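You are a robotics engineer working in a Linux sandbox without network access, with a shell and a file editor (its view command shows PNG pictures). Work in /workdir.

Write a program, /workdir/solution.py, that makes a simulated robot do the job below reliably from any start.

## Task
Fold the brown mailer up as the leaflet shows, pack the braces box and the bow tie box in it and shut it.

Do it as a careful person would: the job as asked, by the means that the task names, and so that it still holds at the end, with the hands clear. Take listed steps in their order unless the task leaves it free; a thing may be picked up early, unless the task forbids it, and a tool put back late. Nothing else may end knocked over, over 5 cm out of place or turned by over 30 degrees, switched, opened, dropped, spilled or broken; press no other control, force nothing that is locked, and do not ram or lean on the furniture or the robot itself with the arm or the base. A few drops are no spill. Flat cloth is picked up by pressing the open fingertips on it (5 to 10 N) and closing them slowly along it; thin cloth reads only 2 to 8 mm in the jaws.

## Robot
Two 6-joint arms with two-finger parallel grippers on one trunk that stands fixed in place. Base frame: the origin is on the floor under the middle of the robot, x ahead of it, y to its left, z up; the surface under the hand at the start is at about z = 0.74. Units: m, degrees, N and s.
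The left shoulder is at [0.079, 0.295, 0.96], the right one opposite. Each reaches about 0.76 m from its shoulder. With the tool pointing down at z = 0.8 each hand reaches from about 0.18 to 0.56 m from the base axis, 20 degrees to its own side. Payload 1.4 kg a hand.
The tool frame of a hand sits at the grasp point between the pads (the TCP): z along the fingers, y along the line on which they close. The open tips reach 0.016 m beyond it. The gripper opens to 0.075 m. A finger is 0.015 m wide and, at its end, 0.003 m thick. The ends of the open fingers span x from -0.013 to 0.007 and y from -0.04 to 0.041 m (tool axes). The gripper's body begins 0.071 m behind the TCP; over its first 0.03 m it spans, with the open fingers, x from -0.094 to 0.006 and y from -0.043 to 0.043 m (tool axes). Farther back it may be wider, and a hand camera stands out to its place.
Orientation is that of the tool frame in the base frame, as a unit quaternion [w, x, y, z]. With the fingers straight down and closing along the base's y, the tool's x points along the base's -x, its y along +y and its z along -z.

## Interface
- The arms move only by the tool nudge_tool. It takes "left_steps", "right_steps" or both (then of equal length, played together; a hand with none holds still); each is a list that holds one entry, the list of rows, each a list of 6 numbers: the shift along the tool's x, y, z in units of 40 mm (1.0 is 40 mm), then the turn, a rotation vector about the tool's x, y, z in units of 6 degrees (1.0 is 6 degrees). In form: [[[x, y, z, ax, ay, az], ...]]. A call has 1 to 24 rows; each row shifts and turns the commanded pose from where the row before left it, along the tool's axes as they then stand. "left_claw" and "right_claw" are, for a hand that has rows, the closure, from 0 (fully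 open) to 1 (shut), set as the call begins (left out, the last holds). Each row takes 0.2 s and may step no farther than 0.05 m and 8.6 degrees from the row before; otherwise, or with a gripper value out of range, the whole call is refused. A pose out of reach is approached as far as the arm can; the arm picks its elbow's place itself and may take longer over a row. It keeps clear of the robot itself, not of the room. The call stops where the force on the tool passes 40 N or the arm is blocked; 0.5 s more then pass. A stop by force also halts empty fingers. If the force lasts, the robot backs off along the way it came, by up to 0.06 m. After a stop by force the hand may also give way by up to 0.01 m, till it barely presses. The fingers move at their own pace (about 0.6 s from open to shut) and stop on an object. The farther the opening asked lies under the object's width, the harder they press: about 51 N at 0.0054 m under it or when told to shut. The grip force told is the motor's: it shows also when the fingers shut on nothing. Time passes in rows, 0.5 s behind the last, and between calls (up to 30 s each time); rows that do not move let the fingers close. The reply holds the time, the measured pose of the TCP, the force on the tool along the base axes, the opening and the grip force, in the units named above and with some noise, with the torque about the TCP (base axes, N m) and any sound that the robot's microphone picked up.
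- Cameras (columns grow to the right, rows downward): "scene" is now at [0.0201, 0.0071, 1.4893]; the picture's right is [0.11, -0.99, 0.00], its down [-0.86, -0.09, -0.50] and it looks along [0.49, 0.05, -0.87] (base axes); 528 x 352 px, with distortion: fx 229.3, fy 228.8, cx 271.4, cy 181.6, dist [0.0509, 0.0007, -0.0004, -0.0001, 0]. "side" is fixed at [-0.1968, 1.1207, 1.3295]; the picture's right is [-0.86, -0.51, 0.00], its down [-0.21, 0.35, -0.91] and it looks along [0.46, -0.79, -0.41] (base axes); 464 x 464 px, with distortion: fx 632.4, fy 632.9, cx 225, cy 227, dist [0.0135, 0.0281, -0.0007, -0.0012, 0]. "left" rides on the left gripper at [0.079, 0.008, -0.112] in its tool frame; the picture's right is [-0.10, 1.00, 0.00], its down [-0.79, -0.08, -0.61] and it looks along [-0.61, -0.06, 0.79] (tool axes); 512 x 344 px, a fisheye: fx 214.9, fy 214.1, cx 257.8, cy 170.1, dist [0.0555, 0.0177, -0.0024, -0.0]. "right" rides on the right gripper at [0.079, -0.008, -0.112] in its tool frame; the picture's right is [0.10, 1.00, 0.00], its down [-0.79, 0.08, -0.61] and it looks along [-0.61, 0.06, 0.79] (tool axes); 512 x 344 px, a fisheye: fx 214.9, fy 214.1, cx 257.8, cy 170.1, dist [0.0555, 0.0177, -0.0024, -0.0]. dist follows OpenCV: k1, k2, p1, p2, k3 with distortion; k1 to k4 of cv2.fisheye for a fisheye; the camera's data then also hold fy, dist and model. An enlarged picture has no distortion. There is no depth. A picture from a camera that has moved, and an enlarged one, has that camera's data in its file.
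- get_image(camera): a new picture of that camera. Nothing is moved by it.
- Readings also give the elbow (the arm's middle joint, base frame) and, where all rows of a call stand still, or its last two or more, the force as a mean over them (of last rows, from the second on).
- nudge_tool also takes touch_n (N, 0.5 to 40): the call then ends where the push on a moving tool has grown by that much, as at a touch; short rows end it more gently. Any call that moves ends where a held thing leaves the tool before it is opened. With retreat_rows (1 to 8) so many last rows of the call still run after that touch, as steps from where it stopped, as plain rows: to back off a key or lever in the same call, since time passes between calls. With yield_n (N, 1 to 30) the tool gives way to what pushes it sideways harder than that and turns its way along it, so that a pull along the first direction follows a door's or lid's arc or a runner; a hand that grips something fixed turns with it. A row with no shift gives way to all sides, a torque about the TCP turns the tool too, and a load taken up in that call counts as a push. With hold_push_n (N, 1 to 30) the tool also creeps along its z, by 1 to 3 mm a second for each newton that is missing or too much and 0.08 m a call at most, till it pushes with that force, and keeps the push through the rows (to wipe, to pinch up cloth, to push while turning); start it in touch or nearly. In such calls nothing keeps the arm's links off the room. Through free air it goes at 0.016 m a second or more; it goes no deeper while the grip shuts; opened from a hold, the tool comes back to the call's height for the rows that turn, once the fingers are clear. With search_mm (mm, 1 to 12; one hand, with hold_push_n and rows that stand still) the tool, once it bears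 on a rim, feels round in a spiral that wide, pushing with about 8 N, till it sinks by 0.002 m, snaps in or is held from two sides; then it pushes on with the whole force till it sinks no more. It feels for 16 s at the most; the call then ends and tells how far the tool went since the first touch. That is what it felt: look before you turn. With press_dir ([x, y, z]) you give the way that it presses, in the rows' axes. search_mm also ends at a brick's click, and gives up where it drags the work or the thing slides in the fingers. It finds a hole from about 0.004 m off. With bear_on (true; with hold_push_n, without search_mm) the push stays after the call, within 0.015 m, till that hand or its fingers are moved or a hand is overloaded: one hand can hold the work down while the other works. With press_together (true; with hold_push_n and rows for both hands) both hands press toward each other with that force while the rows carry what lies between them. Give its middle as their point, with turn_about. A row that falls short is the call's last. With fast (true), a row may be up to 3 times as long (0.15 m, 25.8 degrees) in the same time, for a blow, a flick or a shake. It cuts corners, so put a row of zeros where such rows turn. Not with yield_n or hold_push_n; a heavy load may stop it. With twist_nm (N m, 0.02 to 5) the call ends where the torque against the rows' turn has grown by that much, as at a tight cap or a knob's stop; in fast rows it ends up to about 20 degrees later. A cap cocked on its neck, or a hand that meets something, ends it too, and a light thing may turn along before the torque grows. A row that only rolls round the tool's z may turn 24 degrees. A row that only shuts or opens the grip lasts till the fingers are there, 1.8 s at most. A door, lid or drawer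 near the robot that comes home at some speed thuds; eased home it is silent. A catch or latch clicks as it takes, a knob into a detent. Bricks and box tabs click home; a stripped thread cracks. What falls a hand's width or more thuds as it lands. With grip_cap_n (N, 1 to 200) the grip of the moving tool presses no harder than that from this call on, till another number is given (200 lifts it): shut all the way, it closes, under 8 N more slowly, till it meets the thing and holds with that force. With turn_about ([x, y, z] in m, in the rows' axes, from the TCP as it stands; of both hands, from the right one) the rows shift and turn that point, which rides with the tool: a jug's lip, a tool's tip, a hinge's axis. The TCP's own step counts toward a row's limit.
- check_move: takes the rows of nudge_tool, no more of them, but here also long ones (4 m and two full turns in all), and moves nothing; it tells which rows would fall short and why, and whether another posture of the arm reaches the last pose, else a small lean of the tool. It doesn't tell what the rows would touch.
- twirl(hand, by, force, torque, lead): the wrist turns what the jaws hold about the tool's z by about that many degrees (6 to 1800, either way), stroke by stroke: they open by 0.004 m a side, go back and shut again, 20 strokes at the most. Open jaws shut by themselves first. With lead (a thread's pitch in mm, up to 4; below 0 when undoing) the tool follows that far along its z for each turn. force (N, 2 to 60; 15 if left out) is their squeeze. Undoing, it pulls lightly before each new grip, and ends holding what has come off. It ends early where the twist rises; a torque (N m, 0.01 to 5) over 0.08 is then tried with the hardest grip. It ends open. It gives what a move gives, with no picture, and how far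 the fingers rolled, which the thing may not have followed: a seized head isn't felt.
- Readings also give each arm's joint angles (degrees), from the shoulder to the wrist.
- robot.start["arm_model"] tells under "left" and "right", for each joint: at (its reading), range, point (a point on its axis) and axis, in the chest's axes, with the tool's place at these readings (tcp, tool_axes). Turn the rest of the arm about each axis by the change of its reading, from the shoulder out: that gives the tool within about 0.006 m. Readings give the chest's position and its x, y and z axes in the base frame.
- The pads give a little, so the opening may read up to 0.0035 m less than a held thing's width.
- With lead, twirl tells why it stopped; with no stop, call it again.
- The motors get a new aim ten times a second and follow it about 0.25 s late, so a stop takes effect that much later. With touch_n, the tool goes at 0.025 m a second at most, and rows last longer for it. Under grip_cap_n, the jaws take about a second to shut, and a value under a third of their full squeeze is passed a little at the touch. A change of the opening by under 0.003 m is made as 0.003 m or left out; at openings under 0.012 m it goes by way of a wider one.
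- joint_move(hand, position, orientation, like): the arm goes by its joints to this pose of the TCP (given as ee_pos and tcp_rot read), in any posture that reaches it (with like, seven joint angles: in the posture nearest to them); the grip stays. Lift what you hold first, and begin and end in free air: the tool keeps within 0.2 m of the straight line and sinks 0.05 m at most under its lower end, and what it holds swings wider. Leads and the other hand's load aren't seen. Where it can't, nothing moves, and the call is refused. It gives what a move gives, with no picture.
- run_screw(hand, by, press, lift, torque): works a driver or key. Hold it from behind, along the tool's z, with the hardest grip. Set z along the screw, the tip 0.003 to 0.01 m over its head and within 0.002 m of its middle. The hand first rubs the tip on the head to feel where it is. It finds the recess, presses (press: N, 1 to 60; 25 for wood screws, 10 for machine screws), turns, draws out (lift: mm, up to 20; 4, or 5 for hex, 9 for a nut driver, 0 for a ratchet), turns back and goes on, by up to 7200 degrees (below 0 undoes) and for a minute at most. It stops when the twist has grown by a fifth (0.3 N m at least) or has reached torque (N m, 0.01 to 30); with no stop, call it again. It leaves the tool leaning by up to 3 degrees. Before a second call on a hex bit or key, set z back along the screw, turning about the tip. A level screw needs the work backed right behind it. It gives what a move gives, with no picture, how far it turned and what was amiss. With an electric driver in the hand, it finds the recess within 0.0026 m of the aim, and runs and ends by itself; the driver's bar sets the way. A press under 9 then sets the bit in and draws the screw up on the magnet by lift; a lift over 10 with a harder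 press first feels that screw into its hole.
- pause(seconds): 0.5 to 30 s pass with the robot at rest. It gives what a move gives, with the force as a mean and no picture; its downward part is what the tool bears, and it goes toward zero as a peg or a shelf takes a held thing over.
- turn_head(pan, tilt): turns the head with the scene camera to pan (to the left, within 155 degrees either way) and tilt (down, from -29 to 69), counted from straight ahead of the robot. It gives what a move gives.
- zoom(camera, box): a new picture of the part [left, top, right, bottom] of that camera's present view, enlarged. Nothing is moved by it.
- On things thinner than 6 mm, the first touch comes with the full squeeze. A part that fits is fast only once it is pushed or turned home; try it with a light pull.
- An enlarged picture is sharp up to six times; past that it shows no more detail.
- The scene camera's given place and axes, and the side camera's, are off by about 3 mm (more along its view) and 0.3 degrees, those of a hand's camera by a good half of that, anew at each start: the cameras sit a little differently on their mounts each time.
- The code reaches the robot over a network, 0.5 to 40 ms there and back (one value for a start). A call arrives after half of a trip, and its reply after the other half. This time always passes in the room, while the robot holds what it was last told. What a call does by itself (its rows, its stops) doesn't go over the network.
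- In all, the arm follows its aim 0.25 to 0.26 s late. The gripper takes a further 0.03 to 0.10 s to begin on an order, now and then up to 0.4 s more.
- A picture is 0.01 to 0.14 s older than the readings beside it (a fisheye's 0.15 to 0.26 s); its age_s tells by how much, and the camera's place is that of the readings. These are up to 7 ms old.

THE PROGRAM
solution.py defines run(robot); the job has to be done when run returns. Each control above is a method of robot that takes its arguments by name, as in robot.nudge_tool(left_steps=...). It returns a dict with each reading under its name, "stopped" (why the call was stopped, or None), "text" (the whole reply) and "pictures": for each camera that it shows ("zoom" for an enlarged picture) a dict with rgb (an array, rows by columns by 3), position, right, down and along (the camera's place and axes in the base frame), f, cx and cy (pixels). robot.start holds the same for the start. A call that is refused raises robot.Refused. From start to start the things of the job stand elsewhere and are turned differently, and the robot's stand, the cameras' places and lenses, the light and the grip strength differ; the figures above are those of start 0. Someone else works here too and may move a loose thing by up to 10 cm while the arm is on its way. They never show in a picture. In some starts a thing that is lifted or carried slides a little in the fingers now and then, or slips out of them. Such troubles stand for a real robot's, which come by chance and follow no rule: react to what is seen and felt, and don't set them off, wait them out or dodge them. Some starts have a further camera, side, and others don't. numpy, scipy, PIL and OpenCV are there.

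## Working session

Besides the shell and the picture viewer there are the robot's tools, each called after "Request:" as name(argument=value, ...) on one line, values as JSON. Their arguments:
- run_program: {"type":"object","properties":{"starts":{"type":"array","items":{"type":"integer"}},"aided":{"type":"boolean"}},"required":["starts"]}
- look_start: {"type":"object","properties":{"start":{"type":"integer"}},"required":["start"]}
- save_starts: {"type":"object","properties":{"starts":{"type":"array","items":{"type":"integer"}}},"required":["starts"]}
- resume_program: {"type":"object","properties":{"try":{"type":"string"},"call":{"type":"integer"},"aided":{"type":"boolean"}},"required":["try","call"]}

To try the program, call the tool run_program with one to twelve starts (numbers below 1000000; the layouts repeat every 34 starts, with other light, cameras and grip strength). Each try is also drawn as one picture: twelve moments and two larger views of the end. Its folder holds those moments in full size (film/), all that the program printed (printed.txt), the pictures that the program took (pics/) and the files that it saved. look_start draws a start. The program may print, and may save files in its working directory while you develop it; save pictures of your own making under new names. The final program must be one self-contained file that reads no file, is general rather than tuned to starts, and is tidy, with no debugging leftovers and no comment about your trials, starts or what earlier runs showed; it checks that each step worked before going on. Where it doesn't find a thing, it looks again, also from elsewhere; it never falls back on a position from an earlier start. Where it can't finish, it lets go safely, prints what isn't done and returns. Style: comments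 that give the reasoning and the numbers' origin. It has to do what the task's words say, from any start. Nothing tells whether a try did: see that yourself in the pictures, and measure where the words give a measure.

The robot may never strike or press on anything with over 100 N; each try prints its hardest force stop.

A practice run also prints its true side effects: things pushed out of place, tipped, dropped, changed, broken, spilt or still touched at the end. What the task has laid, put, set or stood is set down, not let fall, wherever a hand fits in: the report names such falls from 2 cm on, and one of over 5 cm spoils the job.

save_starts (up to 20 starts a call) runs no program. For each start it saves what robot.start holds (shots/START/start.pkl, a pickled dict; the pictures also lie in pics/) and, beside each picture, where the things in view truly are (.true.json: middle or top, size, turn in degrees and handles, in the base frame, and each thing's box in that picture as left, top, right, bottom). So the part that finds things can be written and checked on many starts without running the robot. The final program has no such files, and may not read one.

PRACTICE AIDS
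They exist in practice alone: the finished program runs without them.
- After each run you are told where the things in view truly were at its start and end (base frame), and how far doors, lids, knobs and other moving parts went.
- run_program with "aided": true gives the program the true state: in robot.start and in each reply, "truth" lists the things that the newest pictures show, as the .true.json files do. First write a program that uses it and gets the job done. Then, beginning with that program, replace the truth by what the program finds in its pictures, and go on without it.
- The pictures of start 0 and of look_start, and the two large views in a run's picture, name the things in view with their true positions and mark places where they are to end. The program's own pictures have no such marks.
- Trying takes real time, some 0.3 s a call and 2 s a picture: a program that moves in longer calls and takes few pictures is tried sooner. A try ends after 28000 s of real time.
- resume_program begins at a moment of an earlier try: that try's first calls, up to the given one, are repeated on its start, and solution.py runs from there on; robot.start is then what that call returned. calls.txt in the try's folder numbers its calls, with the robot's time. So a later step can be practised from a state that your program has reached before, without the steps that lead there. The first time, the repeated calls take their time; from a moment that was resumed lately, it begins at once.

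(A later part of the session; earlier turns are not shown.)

```bash
cd /workdir; cat src/job.py
```

```text
from see import *
# ---
# ---------------------------------------------------------------- Finding things and moving them about

SIDE = {"left": -1, "right": 1}  # the sign of each hand's side along the mailer's x; along the base's y it is the opposite
OTHER = {"left": "right", "right": "left"}
DOWN = np.diag([-1.0, 1.0, -1.0])  # fingers straight down, closing along the base's y
BALANCE = Pose((0, 45, 0))  # the point of the flat blank about which it needs least room to turn
# Where a finger may press on the blank's right half, at least 25 mm inside its outline.
FINGER_SPOTS = [(0, -80), (60, -85), (110, -80), (50, 0), (100, 0), (140, 0), (185, 0), (50, 85), (110, 80), (0, 150),
                (50, 150), (100, 175), (40, 200), (40, 245)]
# The angles between which each kind of crease can stand once the hands have left it.
CREASE_RANGES = {"front": (0, 110), "back": (0, 110), "lid": (-70, 92), "tuck": (-10, 87), "ear": (-60, 110),
                 "wing": (-20, 94), "outer wall": (0, 100), "wall top": (0, 100), "inner wall": (0, 110)}
# How far ahead of the robot the floor's middle lies for each kind of work, with the lid away from the robot. The
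# wrists reach behind the back wall only up to 380 mm and round the lid up to 400 mm, while work on the front wall
# needs 440 mm to keep them off the robot's own plate.
AHEAD = {"back": 372, "side": 378, "lid": 384, "front": 440}


def plan_cells(points):
    """The cells of PLAN under these points, as (column, row)."""
    return np.round((points[:, :2] - PLAN[0, 0]) / GRID).astype(np.int32)[:, ::-1].copy()


class Job:
    """What is known of the table: the mailer's pose (box) and crease angles (folds), and the poses of the goods."""

    def __init__(self, robot):
        self.hands = Hands(robot)
        self.arms = self.hands.arms
        self.box, self.folds, self.locked, self.goods = None, {}, set(), {}
        self.free, self.near, self.far = None, 0, 0  # the free part of the table: its cells, and its extent along x
        self.wide = self.view = None  # the head's last whole picture, and its last enlarged one of the mailer
        self.scene_error, self.series = Pose(), []

    # ---- Moving a hand

    def go(self, hand, *ways, gap=None, **options):
        return self.hands.move({hand: list(ways)}, gaps=None if gap is None else {hand: gap}, **options)

    def wait(self, seconds):
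        self.hands.call("pause", seconds=seconds)

    def rest(self, *hands):
        """Takes hands out to the side, clear of the work and of the head's view of it."""
        for hand in hands or HANDS:
            self.hands.jump(hand, self.leaning(hand, vec(300, -440 * SIDE[hand], 1000), 20))

    def leaning(self, hand, tip, lean):
        """The pose with the finger ends at this place in which the tool leans toward its own shoulder."""
        away = tip - self.arms[hand].points[0]
        R = rot(np.degrees(np.arctan2(away[1], away[0])) * UP) @ rot((0, -lean, 0)) @ DOWN
        return Pose(tip - R @ TIP, R)

    def way(self, hand, point, tilt=0, lean=0, yaw=0, roll=0, push=(0, 0, 0), finger=0):
        """A waypoint (pose, force) in the mailer's frame, given for the right hand and mirrored for the left.

        The tool stands on the point with its camera toward the robot. It then rolls about itself, leans toward the
        robot, tilts toward its own side and swings round toward the robot by yaw. finger is how far outward of the
        middle of the jaws the spot lies that is put on the point. These four angles are everywhere chosen to keep
        the gripper's body clear of the card and of the other hand, and the wrist's joints inside their limits.
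        """
        s = SIDE[hand]
        upright = axes(-UP, (s * sin(roll), -cos(roll), 0))
        R = self.box.R @ rot(-s * yaw * UP) @ rot((0, s * tilt, 0)) @ rot((lean, 0, 0)) @ upright
        tip = self.box * (vec(*point) * (s, 1, 1))
        return Pose(tip - R @ (TIP - (0, s * finger, 0)), R), self.box.R @ (vec(*push) * (s, 1, 1))

    def staging(self, hand, pose, back, up, out):
        """Poses in free air: behind and above this one, ahead or back where the arm is most at ease, then outward."""
        poses = [(pose * Pose((0, 0, -back))).shifted((ahead, 0, up)) for ahead in (0, up / 2, -up / 2)]
        above = max(poses, key=lambda p: min(self.arms[hand].ease(p), 20))
        return [above] + [above.shifted((0, -out * SIDE[hand], 0))] * (out > 0)

    def approach(self, hand, way, gap=0, back=50, up=60, out=0):
        """Brings a hand from its rest to a waypoint, from behind and above, and the last 10 mm along its fingers."""
        *nearer, first = self.staging(hand, way[0], back, up, out)
        if abs(self.arms[hand].gap - gap) > 20:
            self.go(hand, self.arms[hand].aim, gap=gap, grip_cap_n=200)
        self.hands.jump(hand, first)
        self.go(hand, *nearer, way[0] * Pose((0, 0, -10)), way, gap=gap, grip_cap_n=200)

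    def withdraw(self, hand, back=50, up=60, out=0):
        """Takes the push off, backs out along the fingers and goes to rest."""
        pose = self.arms[hand].aim
        self.go(hand, pose, pose * Pose((0, 0, -back)), *self.staging(hand, pose, back, up, out))
        self.rest(hand)

    # ---- Looking

    def scene(self, around=None, radius=0):
        """A picture from the head, enlarged to this radius around a point if one is given."""
        if around is None:
            self.wide = cam = Camera(self.hands.call("get_image", camera="scene")["pictures"]["scene"])
        else:
            (u, v), (rows, columns) = self.wide.project(around)[0], self.wide.green.shape
            r = radius * self.wide.f[0] / np.linalg.norm(around - self.wide.pose.p)
            window = np.clip([u - 1.3 * r, v - r, u + 1.3 * r, v + r], 0, [columns, rows] * 2)
            cam = Camera(self.hands.call("zoom", camera="scene", box=window.tolist())["pictures"]["zoom"])
        cam.pose = self.scene_error * cam.pose
        return cam

    def hand_view(self, hand):
        self.wait(0.5)  # a fisheye's picture is up to 0.26 s old, so the arm must have stood that long
        return Sight(self.arms[hand], self.hands.call("get_image", camera=hand)["pictures"][hand])

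    def look_ahead(self):
        self.hands.call("turn_head", pan=0, tilt=60)
        self.scene()

    def glances(self):
        """Pictures from the head: straight ahead, then to either side with that side's hand drawn in."""
        yield self.scene()
        for hand in HANDS:
            self.hands.jump(hand, self.leaning(hand, vec(280, -230 * SIDE[hand], 1040), 20))
            self.hands.call("turn_head", pan=-30 * SIDE[hand], tilt=52)
            cam = self.scene()
            self.rest(hand)
            self.look_ahead()
            yield cam

    def locate(self, name, shape):
        """Where a thing lies on the table.

        The score is the product of two shares, so 0.45 means two thirds of the top and of the rim, and 0.25 half
        of each. A sighting between the two is taken only after the other views have shown nothing better.
        """
        sightings = []
        for cam in self.glances():
            sightings.append((*cam.search(name, shape), cam))
            log('  locate', name, round(sightings[-1][0], 2), sightings[-1][1] and sightings[-1][1].p)  # DEV
            if sightings[-1][0] > 0.45:
                break
        score, pose, cam = max(sightings, key=lambda sighting: sighting[0])
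        if score < 0.25:
            raise Stopped(f"the {name} is nowhere to be seen on the table")
        return cam.fit(name, shape, pose)

    def find_blank(self):
        self.box = self.locate("mailer", mailer_shape({}))
        self.track()

    def find_goods(self, name):
        self.goods[name] = self.locate(name, goods_shape(name))

    def track(self, *creases):
        """Measures where the mailer is now, and the angles of the creases named."""
        self.view = cam = self.scene(self.box * (0, 50, 30), 250)
        ranges = {c: next(r for name, r in CREASE_RANGES.items() if c.endswith(name)) for c in creases
                  if not ("wall" in c and c.split()[0] in self.locked)}
        self.box, angles = MailerFit(cam, self.near, self.far).measure(self.folds, self.box, ranges)
        self.folds.update(angles)
        DUMP(self, cam, angles)  # DEV

    def survey(self):
        """Finds the blank, the goods and the free part of the table, from its front edge to the leaflet."""
        self.rest()
        self.look_ahead()
        self.box = self.locate("mailer", mailer_shape({}))
        for name in GOODS:
            self.find_goods(name)
        cam = self.wide
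        things = [cam.cover(mailer_shape({}), self.box)] + [cam.cover(goods_shape(n), p) for n, p in self.goods.items()]
        free = cam.plan(np.maximum(cam.table, cv2.dilate(sum(things), np.ones((7, 7)))), TABLE) > 0.5
        self.free = cv2.morphologyEx(free.astype(np.uint8), cv2.MORPH_OPEN, np.ones((5, 5)))
        # Percentiles, since the blank may overhang the edge, and the leaflet takes up only part of the blank's width.
        x, y = PLAN.transpose(2, 0, 1)
        self.near = np.percentile(np.where(self.free, x, 1000).min(0)[abs(y[0]) < 400], 70)
        self.far = np.percentile(np.where(self.free, x, 0).max(0)[abs(y[0]) < 260], 10)
        log('  near', self.near, 'far', self.far)  # DEV
        self.track()

    def lies_at(self, goal, distance=12, angle=4):
        off = goal.inv() * self.box
        return np.hypot(*off.p[:2]) < distance and abs(off.yaw) < angle

    # ---- Calibrating

    def viewpoints(self, arm, count):
        """Poses 110 mm over the blank from which the hand's camera sees it, as unlike in their joints as can be."""
        found = []
        for dx, dy in ((-60, 60), (40, 60), (-60, -40), (40, -40), (0, 0)):
            for yaw in range(-160, 161, 40):
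                for tilt in ((0, 0, 0), (0, 35, 0), (35, 0, 0), (-35, 0, 0), (0, -25, 0)):
                    pose = Pose(self.box.p + (dx, dy * arm.side, 110), rot(yaw * UP) @ DOWN @ rot(tilt))
                    eye, sight = pose * (79, 0, -112), pose.R @ (-0.61, 0, 0.79)  # the camera's mount, as given
                    spot = eye + sight * (TABLE - eye[2]) / min(sight[2], -0.01)
                    aimed = sight[2] < -0.55 and np.linalg.norm(spot - self.box * (0, 30, 0)) < 120
                    # The errors are still unknown, so the wrist stays 80 mm from the plate and 8 degrees from its limits.
                    if aimed and (pose * (-44, 0, -190))[0] > 240 and arm.ease(pose) > 8:
                        found.append((arm.joints_for(pose, arm.first_guess(pose))[0], pose))
        if len(found) < count:
            raise Stopped(f"the {arm.name} hand cannot get a view of the blank")
        spread = np.array([q for q, _ in found]) * (2, 2, 2, 1, 1, 0.5)  # the big joints move the tool most
        chosen = [np.linalg.norm(spread - spread.mean(0), axis=1).argmin()]
        while len(chosen) < count:
            chosen.append(np.linalg.norm(spread[:, None] - spread[chosen], axis=2).min(1).argmax())
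        return [found[i][1] for i in sorted(chosen, key=lambda i: found[i][0][5])]

    def calibrate(self):
        """Measures the arms' errors with the flat blank as the target, and ties the head's camera to them.

        Each picture gives 6 numbers, so four of the eight are the least for an arm's 22 unknowns. A series counts
        only if the blank lay still throughout.
        """
        for _ in range(3):
            sights, before = [], self.box
            for hand, arm in self.arms.items():
                for pose in self.viewpoints(arm, 8):
                    self.hands.jump(hand, pose)
                    sight = self.hand_view(hand)
                    if sight.match(self.box):
                        sights.append(sight)
                self.rest(hand)
            self.find_blank()
            counts = [sum(sight.arm is arm for sight in sights) for arm in self.arms.values()]
            log('  sights', counts)  # DEV
            if self.lies_at(before, 4, 1.5) and min(counts) >= 4:
                break
        else:
            raise Stopped("the hands' cameras did not get a steady view of the blank")
        self.series.append((sights, self.box))
        box = calibrate(self.arms, self.series)
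        log('  cal', [len(s) for s, _ in self.series], box.p, box.yaw, T())  # DEV
        shift, self.box = box * self.box.inv(), box
        self.scene_error, self.goods = shift * self.scene_error, {n: shift * p for n, p in self.goods.items()}
        self.rest()

    # ---- Sliding things about

    def slide(self, strokes):
        """Presses each hand's finger ends on the first of its points and draws them through the others.

        Card grips the fingers no better than it grips the table (both about 0.45), so it follows them only by
        some 70 percent, and pressing harder than 6 N merely jams the leaning tool.
        """
        def way(hand, point, lift=0, push=(0, 0, 0)):
            reach = np.linalg.norm((point - self.arms[hand].points[0])[:2])
            lean = np.interp(reach, (510, 620, 650), (25, 45, 50))  # the farther off, the more, to keep the elbow bent
            return self.leaning(hand, point + lift * UP, lean), vec(*push)

        for hand, points in strokes.items():
            self.hands.jump(hand, way(hand, points[0], 110)[0])
        self.hands.move({h: way(h, p[0], 12) for h, p in strokes.items()}, gaps=dict.fromkeys(strokes, 0))
        with suppress(Stopped):  # a jam only ends the stroke early
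            self.hands.move({h: [way(h, p[0]), way(h, p[0], 0, -6 * UP)]
                             + [way(h, b, 0, 6 * (0.45 * unit(b - a + 1e-6) - UP)) for a, b in zip(p, p[1:])]
                             for h, p in strokes.items()}, step=10)
        self.hands.move({h: [self.arms[h].pose.shifted(z * UP) for z in (15, 110)] for h in strokes}, step=40)
        self.rest(*strokes)

    def can_slide(self, hand, points):
        """Which of these paths (paths by points by 3) a hand can follow with its tool leaning by 25 degrees.

        The camera then trails the fingers by 150 mm and must clear the robot's plate; the fingers must be over the table.
        """
        away = (points - self.arms[hand].points[0])[..., :2]
        reach = np.linalg.norm(away, axis=-1)
        camera_x = points[..., 0] - 150 * away[..., 0] / reach
        return ((reach > 240) & (reach < 535) & (camera_x > 185) & (points[..., 0] > self.near + 15)).all(-1)

    def blank_strokes(self, goal):
        """The two fingers' paths that bring the blank farthest toward the goal, or one finger's where two cannot reach.

        A stroke may overshoot by a third, as the card lags by that much. Fingers far apart turn the blank best, and
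        the grippers need 150 mm between them.
        """
        spots = np.array([(s * x, y, CARD) for x, y in FINGER_SPOTS for s in (1, -1)])
        here, there = self.box * BALANCE, goal * BALANCE
        best = 0, None
        for share in (1.35, 1, 0.7, 0.5, 0.35, 0.2):
            paths = np.stack([here.towards(there, t) * BALANCE.inv() * spots for t in np.linspace(0, share, 7)], 1)
            left, right = paths[self.can_slide("left", paths)], paths[self.can_slide("right", paths)]
            apart = left[:, None] - right
            span = np.linalg.norm(apart[:, :, 0], axis=-1)
            score = share * np.minimum(span, 330) * (apart[..., 1].min(-1) > 150)
            if score.size and score.max() > best[0]:
                i, j = np.unravel_index(score.argmax(), score.shape)
                best = score.max(), {"left": left[i], "right": right[j]}
        if best[1]:
            return best[1]
        paths = np.stack([here.shifted(t * (there.p - here.p)) * BALANCE.inv() * spots for t in np.linspace(0, 1, 4)], 1)
        for hand in HANDS:
            usable = paths[self.can_slide(hand, paths)]
            if len(usable):
                return {hand: min(usable, key=lambda path: np.linalg.norm(path[0] - here.p))}
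        raise Stopped("the blank lies out of reach")

    def work_place(self, most=420):
        """The flat blank's place: its front wall (117 mm) on the table, its tuck flap (280 mm) short of the leaflet.

        The arms can work on it from 330 to 420 mm ahead.
        """
        return on_table(np.clip(min(max(self.near + 115, AHEAD["back"]), self.far - 292), 330, most), 0, -90)

    def place_blank(self):
        """Slides the blank until it lies within 22 mm and 8 degrees of its place, from where a side flap can be taken."""
        goal = self.work_place()
        for _ in range(16):
            if self.lies_at(goal, 22, 8):
                return
            self.slide(self.blank_strokes(goal))
            self.find_blank()
        raise Stopped("the blank could not be slid to the working place")

    def draw_nearer(self, name):
        """Drags a box that lies too far off for a grasp, by a spot on its top 20 mm inside the nearest edges."""
        pose, (length, width, height) = self.goods[name], GOODS[name]
        hand = "left" if pose.p[1] > 0 else "right"
        inside = vec(length / 2 - 20, width / 2 - 20)
        top = pose * (*np.clip((pose.inv() * self.arms[hand].points[0])[:2], -inside, inside), height)
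        way = vec(420, -370 * SIDE[hand], top[2]) - top  # toward the middle of this hand's reach, beside the work
        self.slide({hand: [top, top + unit(way) * min(110, np.linalg.norm(way))]})
        self.find_goods(name)

    # ---- Carrying the goods

    def plan_carry(self, name, routes):
        """The easiest (hand, grasp in the box's frame, route) for the first route that can be followed, or None.

        A route is a list of the box's poses. The jaws close across its width with their ends 5 mm above its underside,
        and it may go either end first. A lean of 15 degrees, which is preferred, keeps the wrist mid-range.
        """
        pose = self.goods[name]
        grasps = []
        for hand, arm in self.arms.items():
            for flip in (0, 180):
                for lean in (15, 0, 28, -15, 38, -28):
                    R = rot(flip * UP) @ rot((0, -lean, 0)) @ DOWN
                    grasp = Pose(5 * UP - R @ TIP, R)
                    ease = min(arm.ease((pose * grasp).shifted(z * UP)) for z in (0, 80))
                    if ease > 3:
                        grasps.append((min(ease, 15), lean, hand, grasp))
        for route in routes:
            rated = []
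            for turned in (route, [stop * Pose(R=rot(180 * UP)) for stop in route]):
                stops = [pose.towards(turned[0], t) for t in (0.25, 0.5, 0.75)] + turned
                for ease, lean, hand, grasp in grasps:
                    least = min(ease, *[self.arms[hand].ease(stop * grasp) for stop in stops])
                    rated.append((least - abs(lean - 15) / 20, hand, grasp, turned))
            best = max(rated, key=lambda r: r[0], default=[0])
            if best[0] > 1:
                return best[1:]
        return None

    def holds(self, hand, name):
        """Whether the jaws read the box's width, less the 1.5 mm that the pads give."""
        return abs(self.arms[hand].gap - GOODS[name][1] + 1.5) < 5

    def pick(self, name, routes):
        """Grasps a box so that it can go along one of the routes, and returns that plan.

        The open jaws leave only 10 mm a side, so the hand's own camera checks the box from 80 mm above. Where it
        is not within 15 mm and 10 degrees of its place, it has been moved and the head looks for it anew.
        """
        for _ in range(5):
            plan = self.plan_carry(name, routes)
            if not plan:
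                self.draw_nearer(name)
                continue
            hand, grasp, _ = plan
            before = self.goods[name]
            self.hands.jump(hand, (before * grasp).shifted(80 * UP))
            self.go(hand, self.arms[hand].aim, gap=75)
            cam = self.hand_view(hand).cam
            score, pose = cam.search(name, goods_shape(name), before.p)
            off = before.inv() * cam.fit(name, goods_shape(name), pose or before)
            log('  near by', name, round(score, 2), off.p, round(off.yaw))  # DEV
            if abs(wrap(off.yaw)) > 90:
                off = off * Pose(R=rot(180 * UP))
            if score > 0.25 and np.linalg.norm(off.p) < 15 and abs(off.yaw) < 10:
                pose = before * off * grasp
                self.go(hand, pose.shifted(25 * UP))
                self.go(hand, pose, step=6, touch_n=10)
                self.go(hand, self.arms[hand].aim, gap=0, grip_cap_n=20)  # ample for a small carton, and does not dent it
                log('  gap', self.arms[hand].gap)  # DEV
                if self.holds(hand, name):
                    return plan
                self.go(hand, self.arms[hand].aim, gap=75)
                self.go(hand, pose.shifted(80 * UP))
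            self.rest(hand)
            self.find_goods(name)
        raise Stopped(f"the {name} could not be picked up")

    def carry(self, hand, name, *ways, **options):
        """Moves a box in the jaws; false where it was lost or met something."""
        return not self.go(hand, *ways, carrying=True, **options)["stopped"] and self.holds(hand, name)

    def lower(self, hand, name):
        """Sets a box that is still in the jaws down where it is."""
        arm = self.arms[hand]
        if self.holds(hand, name):
            self.go(hand, arm.aim.shifted((TABLE - (arm.aim * TIP)[2]) * UP), step=5, touch_n=6)

    def parking_spots(self, name):
        """Places for a box beside the work, nearest first; none if it has 20 mm of room where it is.

        Taken are the blank's way to its place, the other box, and the work itself: the flaps reach 218 mm to each
        side, and the hand that scoops them up some 90 mm more.
        """
        goal = self.work_place()
        taken = (self.free == 0).astype(np.uint8)
        taken[(abs(PLAN[..., 1]) < 310) & (PLAN[..., 0] < goal.p[0] + 300)] = 1
        solids = [(self.box * BALANCE).towards(goal * BALANCE, t) * BALANCE.inv() * plate
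                  for t in np.linspace(0, 1, 12) for plate in PLATES.values()]
        for solid in solids + [p * goods_shape(n)[0] for n, p in self.goods.items() if n != name]:
            cv2.fillConvexPoly(taken, cv2.convexHull(plan_cells(solid)), 1)
        room = GRID * cv2.distanceTransform(1 - taken, cv2.DIST_L2, 5)

        def clearance(pose):
            cells = plan_cells(pose * goods_shape(name)[0])
            return room[cells[:, 1].clip(0, len(room) - 1), cells[:, 0].clip(0, room.shape[1] - 1)].min()

        here = self.goods[name]
        if clearance(here) > 20:
            return []
        # Each mm of room short of 35 weighs as much as 20 mm of way, so that a box once parked stays parked.
        spots = [on_table(x, y, 0) for x in range(310, 500, 30) for y in range(-560, 561, 15)]
        spots.sort(key=lambda p: np.linalg.norm(p.p - here.p) + 20 * max(0, 35 - clearance(p)))
        return spots[:12]

    def park(self, name):
        """Moves a box out of the way, only 14 mm above the table, so that it cannot fall far if it slips."""
        for _ in range(4):
            self.find_goods(name)
            spots = self.parking_spots(name)
            if not spots:
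                return
            hand, grasp, (_, target) = self.pick(name, [[spot.shifted(80 * UP), spot] for spot in spots])
            arm = self.arms[hand]
            if self.carry(hand, name, arm.aim.shifted(14 * UP), (target * grasp).shifted(14 * UP), step=20):
                self.go(hand, (target * grasp, -2 * UP), step=5)
            else:
                self.lower(hand, name)
            self.go(hand, arm.aim, gap=75)
            self.go(hand, arm.aim.shifted(80 * UP))
            self.rest(hand)
        raise Stopped(f"the {name} could not be put out of the way")

    def keep_clear(self):
        """Parks a box anew where someone has moved it, by more than the head's few pixels of doubt."""
        for name, before in list(self.goods.items()):
            self.find_goods(name)
            if np.linalg.norm(self.goods[name].p - before.p) > 25:
                self.park(name)
```

```bash
cd /workdir; cat src/arm.py; cat dev/dry.py | head -80; ls shots
```

```text
from geom import *
# ---
# ---------------------------------------------------------------- The arms

TIP = vec(1.5, 0, 16)  # the middle of the finger ends in the tool's frame: they reach 16 mm beyond the TCP
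JOINTS = [0, 1, 3, 4, 5, 6]  # the third of the seven entries is a dummy
STIFFNESS = vec(300, 350, 300, 14, 14, 9)  # N m per rad: each joint's torque over its lag behind the command
# What an arm's readings leave out: six joint zeros, the camera's mount (shift, turn), the shoulder's mount (shift,
# turn) and the give of four joints per N m of weight. The means are the sag of this make of arm; the spreads add up
# to the errors stated for the tool (2 to 6 degrees) and the cameras (2 mm, 0.15 degrees).
ERROR_MEAN = np.r_[np.zeros(6), 0, 0, 1, 0, -0.1, 0, 0, 0, -2.5, 0, -1.05, 0, 0.03, 0.12, 0.53, 0.85]
ERROR_SPREAD = np.r_[1, 1, 1, 2.5, 2.5, 2.5, 2, 2, 2, .15, .15, .15, 6, 4, 2, .2, .3, .2, .03, .06, .12, .2]


class Arm:
    """One arm's kinematics. q always means joint angles as they are read; poses are true ones unless said otherwise."""

    def __init__(self, name, start):
        model, chest = start["arm_model"][name], 1000 * vec(*start["chest position"])
        self.name, self.side = name, 1 if name == "left" else -1
        self.zero = np.array(model["at"])[JOINTS]
        self.low, self.high = np.array(model["range"])[JOINTS].T
        self.points = 1000 * np.array(model["point"])[JOINTS] + chest
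        self.axes = np.array([unit(model["axis"][j]) for j in JOINTS])
        self.tool = Pose(1000 * np.array(model["tcp"]) + chest, square_up(np.array(model["tool_axes"]).T))
        self.error = ERROR_MEAN.copy()

    def chain(self, q):
        """The tool's pose as the robot would read it, with each joint's axis and a point on it."""
        R, t, A, P = np.eye(3), np.zeros(3), np.zeros((6, 3)), np.zeros((6, 3))
        for j, turn in enumerate(self.axes * (q - self.zero)[:, None]):
            A[j], P[j] = R @ self.axes[j], R @ self.points[j] + t
            R = R @ rot(turn)
            t = P[j] - R @ self.points[j]
        return Pose(t, R) * self.tool, A, P

    def solve(self, pose, q, rounds=40):
        """Inverts chain by damped steps from q. Also gives the miss in mm, with turns counted at a lever of 150 mm."""
        for _ in range(rounds):
            now, A, P = self.chain(q)
            e = np.r_[pose.p - now.p, 150 * np.radians(rotvec(pose.R @ now.R.T))]
            if e @ e < 1e-3:
                break
            J = np.vstack([np.cross(A, now.p - P).T, 150 * A.T])
            dq = np.degrees(np.linalg.solve(J.T @ J + 10 * np.eye(6), J.T @ e))
            q = np.clip(q + dq * min(1, 25 / np.abs(dq).max()), self.low - 10, self.high + 10)
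        return q, np.linalg.norm(e)

    def weight_torque(self, q):
        """What the links' weight puts on joints 2 to 5. Rough masses (kg) do, since the give per N m is fitted."""
        tool, A, P = self.chain(q)
        centres = np.vstack([(P[1:5] + P[2:6]) / 2, tool * (-35, 0, -100)])
        masses = vec(1.4, 1.0, 0.45, 0.4, 0.75)
        return vec(*[A[j] @ np.cross(masses[j - 1:] @ (centres[j - 1:] - P[j]), -9.81e-3 * UP) for j in range(1, 5)])

    def bend(self, torque, error):
        return error[:6] + np.r_[0, error[18:] * torque, 0]

    def mount(self, error):
        return turn_about(self.points[0], error[15:18]).shifted(error[12:15])

    def true_pose(self, q, error=None, torque=None):
        error = self.error if error is None else error
        torque = self.weight_torque(q) if torque is None else torque
        return self.mount(error) * self.chain(q + self.bend(torque, error))[0]

    def joints_for(self, pose, q):
        """The readings at which the tool truly is at this pose, and the miss."""
        q, miss = self.solve(self.mount(self.error).inv() * pose, q)
        return q - self.bend(self.weight_torque(q), self.error), miss

    def margin(self, q):
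        return min((q - self.low).min(), (self.high - q).min())

    def limited(self, q):
        """The same place of the finger ends with the wrist's joints inside their limits: the tool's slant gives way."""
        tip, q = self.chain(q)[0] * TIP, np.clip(q, self.low + 2, self.high - 2)
        for _ in range(3):
            tool, A, P = self.chain(q)
            q[:3] += np.degrees(np.linalg.lstsq(np.cross(A, tool * TIP - P)[:3].T, tip - tool * TIP, rcond=0.01)[0])
        return q

    def first_guess(self, pose):
        """The elbow-up posture of the start, swung round toward the pose."""
        d = pose.p - self.points[0]
        return vec(np.degrees(np.arctan2(d[1], d[0])) * self.axes[0, 2], 35, 85, 60, 90, 0)

    def ease(self, pose):
        """How far, in degrees or mm, the arm stays from its limits and from the robot's shoulder plate."""
        q, miss = self.joints_for(pose, self.first_guess(pose))
        # Three balls stand for the camera and the wrist; the plate ends at x = 160 and lies between z = 834 and 900.
        x, _, z = (pose * [(84, 0, -118), (-44, 0, -165), (-44, 0, -240)]).T
        plate = np.hypot(np.maximum(x - 160, 0), np.maximum(abs(z - 867) - 33, 0)) - (25, 50, 50)
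        # Below 32 degrees of bend the elbow is too near straight to follow a path.
        return min(self.margin(q), q[2] - 32, plate.min()) - 100 * (miss > 1)

    def give(self, q, force):
        """By how much the command must lead the soft joints for the finger ends to push with this force."""
        tool, A, P = self.chain(q)
        return np.degrees(np.cross(A, tool * TIP - P) @ force / 1000 / STIFFNESS)

    def read(self, reply):
        w, x, y, z = reply[self.name + "_tcp_rot"]
        reading = Pose(1000 * vec(*reply[self.name + "_ee_pos"]), Rotation.from_quat([x, y, z, w]).as_matrix())
        self.reading = reading
        # The joint angles come in tenths of a degree; the pose is finer.
        self.q = self.solve(reading, np.array(reply[self.name + "_joint angles"])[JOINTS])[0]
        self.force = vec(*reply[self.name + "_ft_force"])
        self.gap = 1000 * reply[self.name + "_finger_gap"]

    @property
    def pose(self):
        return self.true_pose(self.q)


class Stopped(Exception):
    """A move or a step could not be carried through."""


class Hands:
    """Moves the arms along paths given in true poses.

    The force readings carry up to 15 N of friction, far more than folding takes. So forces are not regulated but
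    set, by leading the command. Each arm keeps its aim (the true pose wanted), its push and the command that gives both.
    """

    def __init__(self, robot):
        self.robot, self.clicks = robot, 0
        self.arms = {h: Arm(h, robot.start) for h in HANDS}
        for arm in self.arms.values():
            arm.read(robot.start)
            self.forget_aim(arm)

    def forget_aim(self, arm):
        arm.command, arm.aim, arm.aim_q, arm.push = arm.reading, arm.pose, arm.q, np.zeros(3)

    def call(self, name, **arguments):
        """Calls the robot, takes its readings and counts the clicks heard."""
        try:
            reply = getattr(self.robot, name)(**arguments)
        except self.robot.Refused as refusal:
            raise Stopped(f"{name} was refused: {refusal}") from None
        self.clicks += len(re.findall(r"\bclick\b", "".join(re.findall("heard:.*", reply["text"]))))
        if "left_ee_pos" in reply:
            for arm in self.arms.values():
                arm.read(reply)
        return reply

    def jump(self, hand, pose):
        """A move by the joints, for long ways through free air."""
        arm = self.arms[hand]
        q = arm.limited(arm.joints_for(pose, arm.first_guess(pose))[0])
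        command = arm.chain(q)[0]
        x, y, z, w = Rotation.from_matrix(command.R).as_quat()
        reply = self.call("joint_move", hand=hand, position=(command.p / 1000).tolist(), orientation=[w, x, y, z],
                          like=np.insert(q, 2, 0).tolist())
        if reply["stopped"]:
            for arm in self.arms.values():
                self.forget_aim(arm)
            raise Stopped(reply["stopped"])
        arm.command, arm.aim, arm.aim_q, arm.push = command, pose, q, np.zeros(3)

    def rows(self, paths, step, turn):
        """For each hand the steps through its waypoints, as (command, pose, joint angles, push, waypoint's number).

        The finger ends go in straight lines. A row changes the push by 3 N at most, which keeps the lead's share of it small.
        """
        rows = {h: [] for h in paths}
        last = {h: (self.arms[h].aim, self.arms[h].push) for h in paths}
        q = {h: self.arms[h].aim_q for h in paths}
        for i, goals in enumerate(zip(*paths.values())):
            goal = dict(zip(paths, goals))
            n = max(max(np.linalg.norm(goal[h][0].p - last[h][0].p) / step,
                        np.linalg.norm(rotvec(last[h][0].R.T @ goal[h][0].R)) / turn,
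                        np.linalg.norm(goal[h][1] - last[h][1]) / 3, 1) for h in paths)
            n = int(np.ceil(n - 1e-6))
            for h in paths:
                arm, shift = self.arms[h], Pose(TIP)
                for t in np.arange(1, n + 1) / n:
                    pose = (last[h][0] * shift).towards(goal[h][0] * shift, t) * shift.inv()
                    push = (1 - t) * last[h][1] + t * np.asarray(goal[h][1], float)
                    q[h], miss = arm.joints_for(pose, q[h])
                    if miss > 1 or arm.margin(q[h]) < -9:  # a slant that is off by more would spoil the work
                        raise Stopped(f"the {h} hand cannot reach there")
                    rows[h].append((arm.chain(arm.limited(q[h]) + arm.give(q[h], push))[0], pose, q[h], push, i))
            last = goal
        return rows

    def move(self, paths, step=25, turn=7, gaps=None, carrying=False, restarts=4, **options):
        """Follows, for each hand, a list of poses or of (pose, force); the hands pass their n-th entries together.

        step and turn are the most per row (the robot allows 50 mm and 8.6 degrees), gaps the openings of the jaws.
        """
        paths = {h: [w if isinstance(w, tuple) else (w, np.zeros(3)) for w in (p if isinstance(p, list) else [p])]
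                 for h, p in paths.items()}
        rows = self.rows(paths, step, turn)
        numbers = [row[-1] for row in next(iter(rows.values()))]
        for first in range(0, len(numbers), 24):  # a call takes 24 rows, in units of 40 mm and 6 degrees
            arguments = dict(options)
            for h in paths:
                arm, steps = self.arms[h], []
                for command, arm.aim, arm.aim_q, arm.push, _ in rows[h][first:first + 24]:
                    d = arm.command.inv() * command
                    steps.append(np.r_[d.p / 40, rotvec(d.R) / 6].tolist())
                    arm.command = command
                arguments[h + "_steps"] = [steps]
                if gaps and h in gaps:
                    arguments[h + "_claw"] = float(np.clip(1 - gaps[h] / 75, 0, 1))
            reply = self.call("nudge_tool", **arguments)
            stop = reply["stopped"]
            if not stop:
                continue
            # A stop drops the commands of both hands to where they are, so one that is down holding the work must
            # press anew, a fifth more gently if its own force was the cause.
            holder = {h: (arm.aim, arm.push * (0.8 if f"({h} hand): the force" in stop else 1))
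                      for h, arm in self.arms.items() if h not in paths and arm.aim * TIP @ UP < TABLE + 200}
            for arm in self.arms.values():
                self.forget_aim(arm)
            if holder and restarts:
                self.move(holder, step, restarts=0)
            # Card that springs off the fingers counts as a lost load; that and a stop for the holder's sake do no harm.
            harmless = "held thing left" in stop or any(f"({h} hand)" in stop for h in holder)
            row = re.search(r"row (\d+)", stop)
            if carrying or "touch_n" in options and not harmless:
                break
            if not (harmless and row):
                raise Stopped(stop)
            if not restarts:
                break
            done = numbers[min(first + int(row[1]), len(numbers)) - 1]
            return self.move({h: p[done:] for h, p in paths.items()}, step, turn, gaps, False, restarts - 1, **options)
        return reply
"""dry run of solution.py against a perfect kinematic robot (reach check only)"""
import sys,os,pickle,runpy; sys.path.insert(0,'/workdir/src')
sys.path.insert(0,'/workdir/dev')
from body import *
import inspect
n=int(sys.argv[1]); d=f'/tmp/dry_start{n}'; os.makedirs(d,exist_ok=True); os.chdir(d)
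SEEN=set(); HM=float(os.environ.get('HM',25))
import builtins
from body import _F
_TR={}; _HP=hand_points(0)
def card(c,skip):
    J=builtins.J
    if not hasattr(J,'box'): return 99,''
    key=tuple(sorted(J.folds.items()))
    if key not in _TR:
        T=panel_poses(J.folds); _TR[key]=(cKDTree(card_cloud(J.folds)),np.concatenate([[k]*len(FILL[k]) for k in PANELS]))
    m=np.ones(len(c),bool); m[:NF]=np.r_[_F[:,2],_F[:,2]]<=16-skip
    d,i=_TR[key][0].query(J.box.inv()*c[m],distance_upper_bound=60); k=d.argmin()
    n=np.nonzero(m)[0][k]; part='finger' if n<NF else 'wrist' if n>=len(_HP) else 'cam' if _HP[n,0]>10 else 'body'
    return (d[k],str(_TR[key][1][i[k]])+'/'+part) if d[k]<60 else (99,'')
def tell(bad):
    if bad:
        ln='/'.join(f'{f.function}:{f.lineno}' for f in inspect.stack()[::-1] if f.filename.endswith(('job.py','fold.py','pack.py')) and f.function not in('go',))
        if (ln,tuple(bad)) not in SEEN: print(ln,bad); SEEN.add((ln,tuple(bad)))
CM=float(os.environ.get('CM',10))
class Dry:
    Refused=Exception
    def __init__(s):
        s.start=pickle.load(open(f'/workdir/shots/{n}/start.pkl','rb')); s.A={h:Arm(h,s.start) for h in HANDS}
        import json; T=json.load(open(f'/workdir/shots/{n}/pics/000_scene.true.json')); s.start['truth']=T if isinstance(T,list) else T['things']
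        s.state=dict(s.start,stopped=None,text='')
        for a in s.A.values(): a.read(s.start)
    def load(s,j):
        for h in HANDS: s.A[h].error=j.arms[h].error; s.A[h].gap=j.arms[h].gap; s.put(h,j.arms[h].command,j.arms[h].q); s.state[h+'_finger_gap']=j.arms[h].gap/1000
    def put(s,h,P,q=None):
        a=s.A[h]; a.q=a.solve(P,a.q if q is None else q)[0]; a.reading=P; x,y,z,w=Rotation.from_matrix(P.R).as_quat()
        s.state.update({h+'_ee_pos':P.p/1000,h+'_tcp_rot':[w,x,y,z],h+'_joint angles':np.insert(a.q,2,0)})
    def joint_move(s,hand,position,orientation,like):
        w,x,y,z=orientation; q=np.array(like)[JOINTS]
        if s.A[hand].margin(q)<0: print('JUMP out of range',hand,q.round())
        a=s.A[hand]; o=s.A['left' if hand=='right' else 'right']; oc=cKDTree(cloud(o,o.q,o.gap)); C=[cloud(a,a.q+t*(q-a.q),a.gap) for t in np.linspace(0,1,16)]
        d,name=min(card(c,0) for c in C); hh=min(oc.query(c,distance_upper_bound=80)[0].min() for c in C)
        tell({k:round(v) for k,v,lim in (('JUMP '+name,d,20),('JUMP hands',hh,30)) if v<lim})
        s.put(hand,Pose(1000*vec(*position),Rotation.from_quat([x,y,z,w]).as_matrix()),q); return s.state
    def nudge_tool(s,**k):
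        s.state["text"]="heard: click, click" if k.get("grip_cap_n")==8 else ""
        for h in HANDS:
            if h+'_claw' in k: s.A[h].gap=75*(1-k[h+'_claw']); s.state[h+'_finger_gap']=s.A[h].gap/1000
        n=max(len(k.get(h+'_steps',[[]])[0]) for h in HANDS); worst={}
        for i in range(n):
            for h in HANDS:
                if h+'_steps' in k: row=k[h+'_steps'][0][i]; s.put(h,s.A[h].reading*Pose(40*vec(*row[:3]),rot(6*vec(*row[3:]))))
            if i%3==0 or i==n-1:
                C={h:cloud(s.A[h],s.A[h].q,s.A[h].gap) for h in HANDS}
                for h in HANDS:
                    if h+'_steps' in k: d,name=card(C[h],40); worst['@'+name]=min(worst.get('@'+name,1e9),d)
                c=clear(C); c.update({h[0]+'joint':2.5*min(s.A[h].margin(s.A[h].q),s.A[h].q[2]-32) for h in HANDS})
                for a,b in c.items(): worst[a]=min(worst.get(a,1e9),b)
        bad={a:round(b/(2.5 if 'joint' in a else 1)) for a,b in worst.items() if b<(3 if 'table' in a else CM if '@' in a else HM if a=='hands' else 15)}
        tell(bad)
        return s.state
    def zoom(s,**k): return dict(s.state,pictures={'zoom':s.start['pictures']['scene']})
    def __getattr__(s,name): return lambda **k:s.state
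runpy.run_path('/workdir/solution.py')['run'](Dry()); print('dry ok')
0
1
10
11
12
13
14
15
16
17
18
19
2
20
21
22
23
24
25
26
27
28
29
3
30
31
32
33
4
5
6
7
8
9
```

```bash
cd /workdir; cat src/pack.py; cat shots/15/pics/000_scene.true.json | head -40
```

```text
from fold import *
# ---
# ---------------------------------------------------------------- Packing, shutting and the order of the work

TRIES = 3


class Packer(Folder):
    def is_packed(self, name):
        """Whether the box's colour shows in the mailer's mouth: lying flat in there, it fills about 0.3 of it."""
        mouth = self.view.cover([slab([(80, 50), (-80, 50), (-80, -50), (80, -50)], 0)], self.box.shifted(RIM * UP))
        log('  share', name, round(np.average(self.view.looks_like[name], weights=mouth), 2))  # DEV
        return np.average(self.view.looks_like[name], weights=mouth) > 0.1

    def pack(self, name, height):
        """Lays a box in the middle of the mailer, on whatever is there up to this height.

        It travels low as far as the mailer's side, crosses 18 mm above the rim and 15 mm toward the front, where
        the gripper clears the lid, and is let go only once it bears on its support. The jaws then open by no more
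        than they need, for want of room.
        """
        self.find_goods(name)
        side, over = 230 * np.sign((self.box.inv() * self.goods[name].p)[0]), RIM + 18
        stops = [(side, -15, 16), (side, -15, over), (0, -15, over), (0, 3, over), (0, 3, height + 10), (0, 3, height + 1)]
        hand, grasp, route = self.pick(name, [[self.box * Pose(stop, rot((4, 0, 0))) for stop in stops]])
        arm, ways = self.arms[hand], [stop * grasp for stop in route]
        done = (self.carry(hand, name, arm.aim.shifted(16 * UP), *ways[:4], step=20)
                and self.carry(hand, name, ways[4], (ways[5], -2 * UP), step=6))
        log('  down', done, hand, arm.gap, self.finger_place(hand), T(), R.T[name]['centre'], R.T[name]['tilt'])  # DEV
        if not done:
            self.lower(hand, name)
        self.go(hand, arm.aim, gap=GOODS[name][1] + 7)
        high = arm.aim.shifted((ways[3].p[2] + 20 - arm.aim.p[2]) * UP)
        way_out = ways[2:0:-1] if abs(self.finger_place(hand)[0]) < 150 else []  # from over the mailer, the way it came
        self.go(hand, high, *[way.shifted(20 * UP) for way in way_out], step=15)
        self.rest(hand)

    def fork(self, lid, radius, gap=75, lean=14, push=(0, 0, 0)):
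        """The waypoint with the far finger behind the lid, radius from its hinge, and the near one before the tuck flap.

        While the lid leans back farther than the finger, it is the lid's top edge that bears on the finger's flank.
        """
        frame = panel_poses({"back": 89, "lid": lid})["lid"]
        spot = frame * (5, 117.5 + radius, 0)
        if lid < lean:
            spot = frame * (5, 227.2, 0) + (109.7 - radius) * vec(0, sin(lean), -cos(lean))
        pose, push = self.way("right", spot, 15, lean, roll=90, push=push)
        return pose.shifted(self.box.R @ rot((0, 15, 0)) @ rot((lean, 0, 0)) @ (0, -gap / 2, 0)), push

    def close_lid(self):
        """Shuts the lid with the wings inside the side walls and the tuck flap inside the front wall.

        The 53 mm tuck flap on the 110 mm lid sweeps a circle of 122 mm, which is wider than the mouth. So at 51
        degrees, just before it would land on the front wall, the jaws close and curl it in; they open again once its
        edge is inside, at 71 degrees. The left hand meanwhile presses on the side wall's top, out of the wing's way.
        """
        k = ('B', 'lid', 'tuck', 'rw', 'lw', 'F')  # DEV
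        arm = self.arms["right"]
        self.hold("left", (88, -22), 60, 6, roll=0, force=20, height=RIM)
        if self.finger_place("left")[2] < RIM - 16:  # twice what the fingers flex under this force
            raise Stopped("the hand slipped off the side wall")
        pose, push = self.fork(-48, 92)
        self.approach("right", (pose.shifted(self.box.R @ (0, 10, 0)), push), gap=75, back=70, up=35)
        self.go("right", *[self.fork(lid, radius, 75, lean, (0, -2 * cos(lid), -2 * sin(lid))) for lid, radius, lean in
                           ((-26, 85, 12), (0, 85, 8), (15, 88, 2), (30, 88, -2), (44, 84, -2), (51, 68, 3))], step=10)
        log('  over', T(*k), arm.force)  # DEV
        # The flap's edge has only a few mm to spare here, so most of the lag that is read is added to the next aim.
        offset = np.zeros(3)
        for lid, radius, gap, lean in ((51, 67, 58, 4), (51, 66, 44, 6), (57, 66, 44, 12), (64, 66, 44, 19),
                                       (71, 66, 44, 24), (76, 66, 49, 14), (80, 68, 56, 5), (84, 72, 70, -2)):
            pose, push = self.fork(lid, radius, gap, lean, -4 * UP)
            self.go("right", (pose.shifted(offset), push), gap=gap, step=6, turn=4)
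            miss = pose * TIP - arm.pose * TIP
            offset[:2] += 0.7 * miss[:2]
            log('  ', lid, T(*k), arm.force, round(arm.gap), miss)  # DEV
        self.release("left")
        self.go("right", self.fork(90, 75, 75, -5, -10 * UP), gap=75, step=6)
        self.folds.update(lid=90, tuck=90)
        self.withdraw("right", back=30, up=70)
        log('  tucked', T(*k))  # DEV
        # The flap's friction holds the lid only when it is right home, so it gets a last push near its front edge.
        self.track()
        self.hold("right", (0, -32), 12, 12, force=22, height=RIM)
        self.wait(3)
        log('  pressed home', T(*k))  # DEV
        self.release("right")
        log('  end', T(*k))  # DEV

    def is_shut(self):
        """Whether the lid is evenly lit over the whole 113 mm of the mouth, along two strips near its sides.

        Seen from the head, each 10 degrees that it stands open leave a dark band of 10 mm along the front wall.
        """
        x, y = np.meshgrid(np.r_[-75:-67, 68:76], np.arange(-70.0, 70))
        uv = self.view.project(self.box * np.c_[x.ravel(), y.ravel(), np.full(x.size, RIM)]).reshape(*x.shape, 2)
        light, card = (self.view.sample(image, uv) for image in (self.view.green, self.view.looks_like["mailer"]))
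        lit = (card * ramp(light / np.median(light[40:100], 0), 0.7, 0.9)).sum(0).mean()
        log('  lit', round(lit, 1))  # DEV
        return self.folds["lid"] > 30 and lit > 107.5

    # ---- Checking and trying again

    def clear_hands(self):
        """After a mishap: lets go and backs each hand out along its fingers, the one that holds the work down last.

        The moves are short and each may fail, so that a finger that is caught on the card can work itself free.
        """
        for hand in sorted(HANDS, key=lambda h: -self.arms[h].push[2]):
            arm = self.arms[hand]
            if (arm.pose * TIP)[2] < TABLE + 240:  # lower than at rest
                with suppress(Stopped):
                    self.go(hand, arm.aim)
                    if 1 < arm.gap < 60:
                        self.go(hand, arm.aim, gap=arm.gap + 15)
                for _ in range(2):
                    with suppress(Stopped):
                        self.go(hand, arm.aim * Pose((0, 0, -30)), step=10)
                for _ in range(3):
                    with suppress(Stopped):
                        self.go(hand, arm.aim.shifted(30 * UP))
            self.rest(hand)

    def insist(self, step, *arguments):
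        """Repeats a step on the flat blank that checks its own result."""
        for _ in range(TRIES - 1):
            try:
                return step(*arguments)
            except Stopped as trouble:  # DEV
                log('  TROUBLE', trouble, where_from(trouble))  # DEV
                self.clear_hands()  # DEV
                self.find_blank()  # DEV
            except Stopped:
                self.clear_hands()
                self.find_blank()
        return step(*arguments)

    def achieve(self, done, place, creases, step, *arguments):
        """Repeats a step at its working place until it is done; the creases that it moves are measured after each try."""
        for _ in range(TRIES):
            if done():
                return
            try:
                if self.folds.get("tuck", 0) < 45:  # after that the goods are due to be packed
                    self.keep_clear()
                if place:
                    self.bring(on_table(place, 0, -90))
                step(*arguments)
            except Stopped as trouble:  # DEV
                log('  TROUBLE', trouble, where_from(trouble))  # DEV
                self.clear_hands()  # DEV
            except Stopped:
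                self.clear_hands()
            self.track(*creases)
        if not done():
            raise Stopped(f"it did not hold in {TRIES} tries")

    def bend(self, crease, least, place, others, step, *arguments):
        """Repeats a step until the crease is measured at this angle or more."""
        try:
            self.achieve(lambda: self.folds.get(crease, 0) >= least, place, [crease, *others], step, *arguments)
        except Stopped:
            if self.folds.get(crease, 0) < 0.9 * least:  # the later folds pull in one that stays a few degrees short
                raise

    def steps(self):
        """The whole job, as (aim, method, its arguments).

        Each least angle is what its fold should leave, less the 5 to 8 degrees by which the head may misjudge it.
        """
        yield "find the blank and the goods", self.survey
        yield "calibrate the arms", self.insist, self.calibrate
        for name in GOODS:
            yield f"clear the {name} from the working place", self.insist, self.park, name
        yield "slide the blank to the working place", self.insist, self.place_blank
        # The errors change with posture, so a second series is taken where the work is done.
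        yield "calibrate the arms there", self.insist, self.calibrate

        near, far = self.work_place(AHEAD["back"]).p[0], self.work_place().p[0]
        yield "lift a side flap's edge", self.bend, "right wall top", 18, None, [], self.cock_side, "right"
        yield "start the front wall", self.bend, "front", 17, far, [], self.start_wall, "front"
        yield "start the back wall", self.bend, "back", 17, near, ["right wall top"], self.start_wall, "back"
        ears = {wall: [f"{hand} {wall} ear" for hand in HANDS] for wall in ("front", "back")}
        yield "raise the back wall", self.bend, "back", 84, near, ["lid", *ears["back"]], self.fold_back
        yield "raise the front wall", self.bend, "front", 78, AHEAD["front"], ears["front"], self.fold_front
        for wall, least in (("front", 78), ("back", 84)):
            for hand, ear in zip(HANDS, ears[wall]):
                yield f"fold the {ear}", self.bend, ear, 76, AHEAD[wall], [wall], self.turn_ear, hand, wall
            yield f"square the {wall} wall", self.bend, wall, least, AHEAD[wall], [], self.square_wall, wall
        for hand, place in (("right", AHEAD["back"]), ("left", AHEAD["side"])):
            creases = [f"{hand} {part}" for part in ("outer wall", "wall top", "inner wall")]
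            yield f"lock the {hand} wall", self.achieve, lambda: hand in self.locked, place, creases, self.fold_side, hand
        place = AHEAD["lid"]
        for hand in ("right", "left"):
            yield f"fold the {hand} wing", self.bend, f"{hand} wing", 86, place, ["lid"], self.fold_wing, hand
        yield "fold the tuck flap", self.bend, "tuck", 76, place, [], self.fold_tuck

        height = CARD
        for name in GOODS:
            yield f"pack the {name}", self.achieve, lambda: self.is_packed(name), place, [], self.pack, name, height
            height += GOODS[name][2]
        yield "shut the lid", self.achieve, self.is_shut, place, ["lid"], self.close_lid


def run(robot):
    job = Packer(robot)
    steps = job.steps()
    for aim, step, *arguments in steps:
        try:
            step(*arguments)
        except Exception as trouble:  # whatever went wrong, the hands must not stay on the work
            with suppress(Stopped):
                job.clear_hands()
            rest = ", ".join(later for later, *_ in steps)
            print(f"Could not {aim}: {trouble}." + (f" Not done either: {rest}." if rest else ""))
            return
    print("The mailer is folded, packed and shut.")
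{"time_s": 0.0, "things": [{"name": "brown mailer", "centre": [0.519, -0.137, 0.741], "size": [0.186, 0.113, 0.003], "yaw": 28.0, "tilt": 0, "foot_top_z": [0.74, 0.743], "box": [293, 153, 353, 209]}, {"name": "braces box", "centre": [0.564, -0.394, 0.749], "size": [0.12, 0.052, 0.018], "yaw": 14.0, "tilt": 0, "foot_top_z": [0.74, 0.758], "box": [395, 153, 418, 187]}, {"name": "brown mailer inside", "top": [0.517, -0.134, 0.743], "size": [0.142, 0.086], "yaw": 28.0}, {"name": "bow tie box", "centre": [0.505, 0.376, 0.749], "size": [0.11, 0.055, 0.018], "yaw": 108.0, "tilt": 0, "foot_top_z": [0.74, 0.758], "box": [146, 164, 184, 188]}, {"name": "brown mailer left inner wall", "centre": [0.35, -0.227, 0.741], "handles": [[0.33, -0.237, 0.741]], "moves": "turns", "axis": [-0.47, 0.88, 0.0], "pivot": [0.377, -0.213, 0.741], "now": 0.0, "shut_open": [90.0, 0.0], "box": [335, 213, 377, 246]}, {"name": "brown mailer left back ear", "centre": [0.377, -0.115, 0.741], "handles": [[0.362, -0.128, 0.741]], "moves": "turns", "axis": [-0.47, 0.88, 0.0], "pivot": [0.398, -0.102, 0.741], "now": 0.0, "shut_open": [90.0, 0.0], "box": [305, 209, 329, 229]}, {"name": "brown mailer left wall top", "centre": [0.38, -0.211, 0.741], "moves": "turns", "axis": [-0.47, 0.88, 0.0], "pivot": [0.383, -0.209, 0.741], "now": 0.0, "shut_open": [90.0, 0.0], "box": [334, 212, 365, 228]}, {"name": "brown mailer left outer wall", "centre": [0.409, -0.195, 0.741], "moves": "turns", "axis": [-0.47, 0.88, 0.0], "pivot": [0.437, -0.181, 0.741], "now": -0.0, "shut_open": [90.0, 0.0], "box": [322, 195, 366, 227]}, {"name": "brown mailer left lid wing", "centre": [0.346, -0.033, 0.741], "handles": [[0.321, -0.033, 0.741]], "moves": "turns", "axis": [-0.47, 0.88, 0.0], "pivot": [0.367, -0.025, 0.741], "now": 0.0, "shut_open":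 [90.0, 0.0], "box": [272, 214, 303, 240]}, {"name": "brown mailer left front ear", "centre": [0.458, -0.267, 0.741], "handles": [[0.439, -0.272, 0.741]], "moves": "turns", "axis": [-0.47, 0.88, 0.0], "pivot": [0.481, -0.257, 0.741], "now": -0.0, "shut_open": [90.0, 0.0], "box": [353, 188, 374, 208]}, {"name": "brown mailer back wall", "centre": [0.478, -0.06, 0.741], "moves": "turns", "axis": [0.88, 0.47, 0.0], "pivot": [0.493, -0.087, 0.741], "now": -0.0, "shut_open": [90.0, 0.0], "box": [278, 165, 321, 217]}, {"name": "brown mailer lid", "centre": [0.438, 0.015, 0.741], "moves": "turns", "axis": [0.88, 0.47, 0.0], "pivot": [0.464, -0.033, 0.741], "now": -0.0, "shut_open": [90.0, 0.0], "box": [249, 173, 302, 229]}, {"name": "brown mailer tuck flap", "centre": [0.4, 0.087, 0.741], "handles": [[0.391, 0.104, 0.741]], "moves": "turns", "axis": [0.88, 0.47, 0.0], "pivot": [0.413, 0.064, 0.741], "now": -0.0, "shut_open": [90.0, 0.0], "box": [235, 187, 269, 233]}, {"name": "brown mailer front wall", "centre": [0.56, -0.214, 0.741], "moves": "turns", "axis": [-0.88, -0.47, 0.0], "pivot": [0.545, -0.187, 0.741], "now": 0.0, "shut_open": [90.0, 0.0], "box": [323, 152, 369, 195]}, {"name": "brown mailer right lid wing", "centre": [0.53, 0.065, 0.741], "handles": [[0.544, 0.085, 0.741]], "moves": "turns", "axis": [0.47, -0.88, 0.0], "pivot": [0.511, 0.052, 0.741], "now": 0.0, "shut_open": [90.0, 0.0], "box": [249, 167, 278, 185]}, {"name": "brown mailer right back ear", "centre": [0.58, -0.008, 0.741], "handles": [[0.599, -0.002, 0.741]], "moves": "turns", "axis": [0.47, -0.88, 0.0], "pivot": [0.557, -0.017, 0.741], "now": 0.0, "shut_open": [90.0, 0.0], "box": [275, 156, 293, 172]}]}
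```

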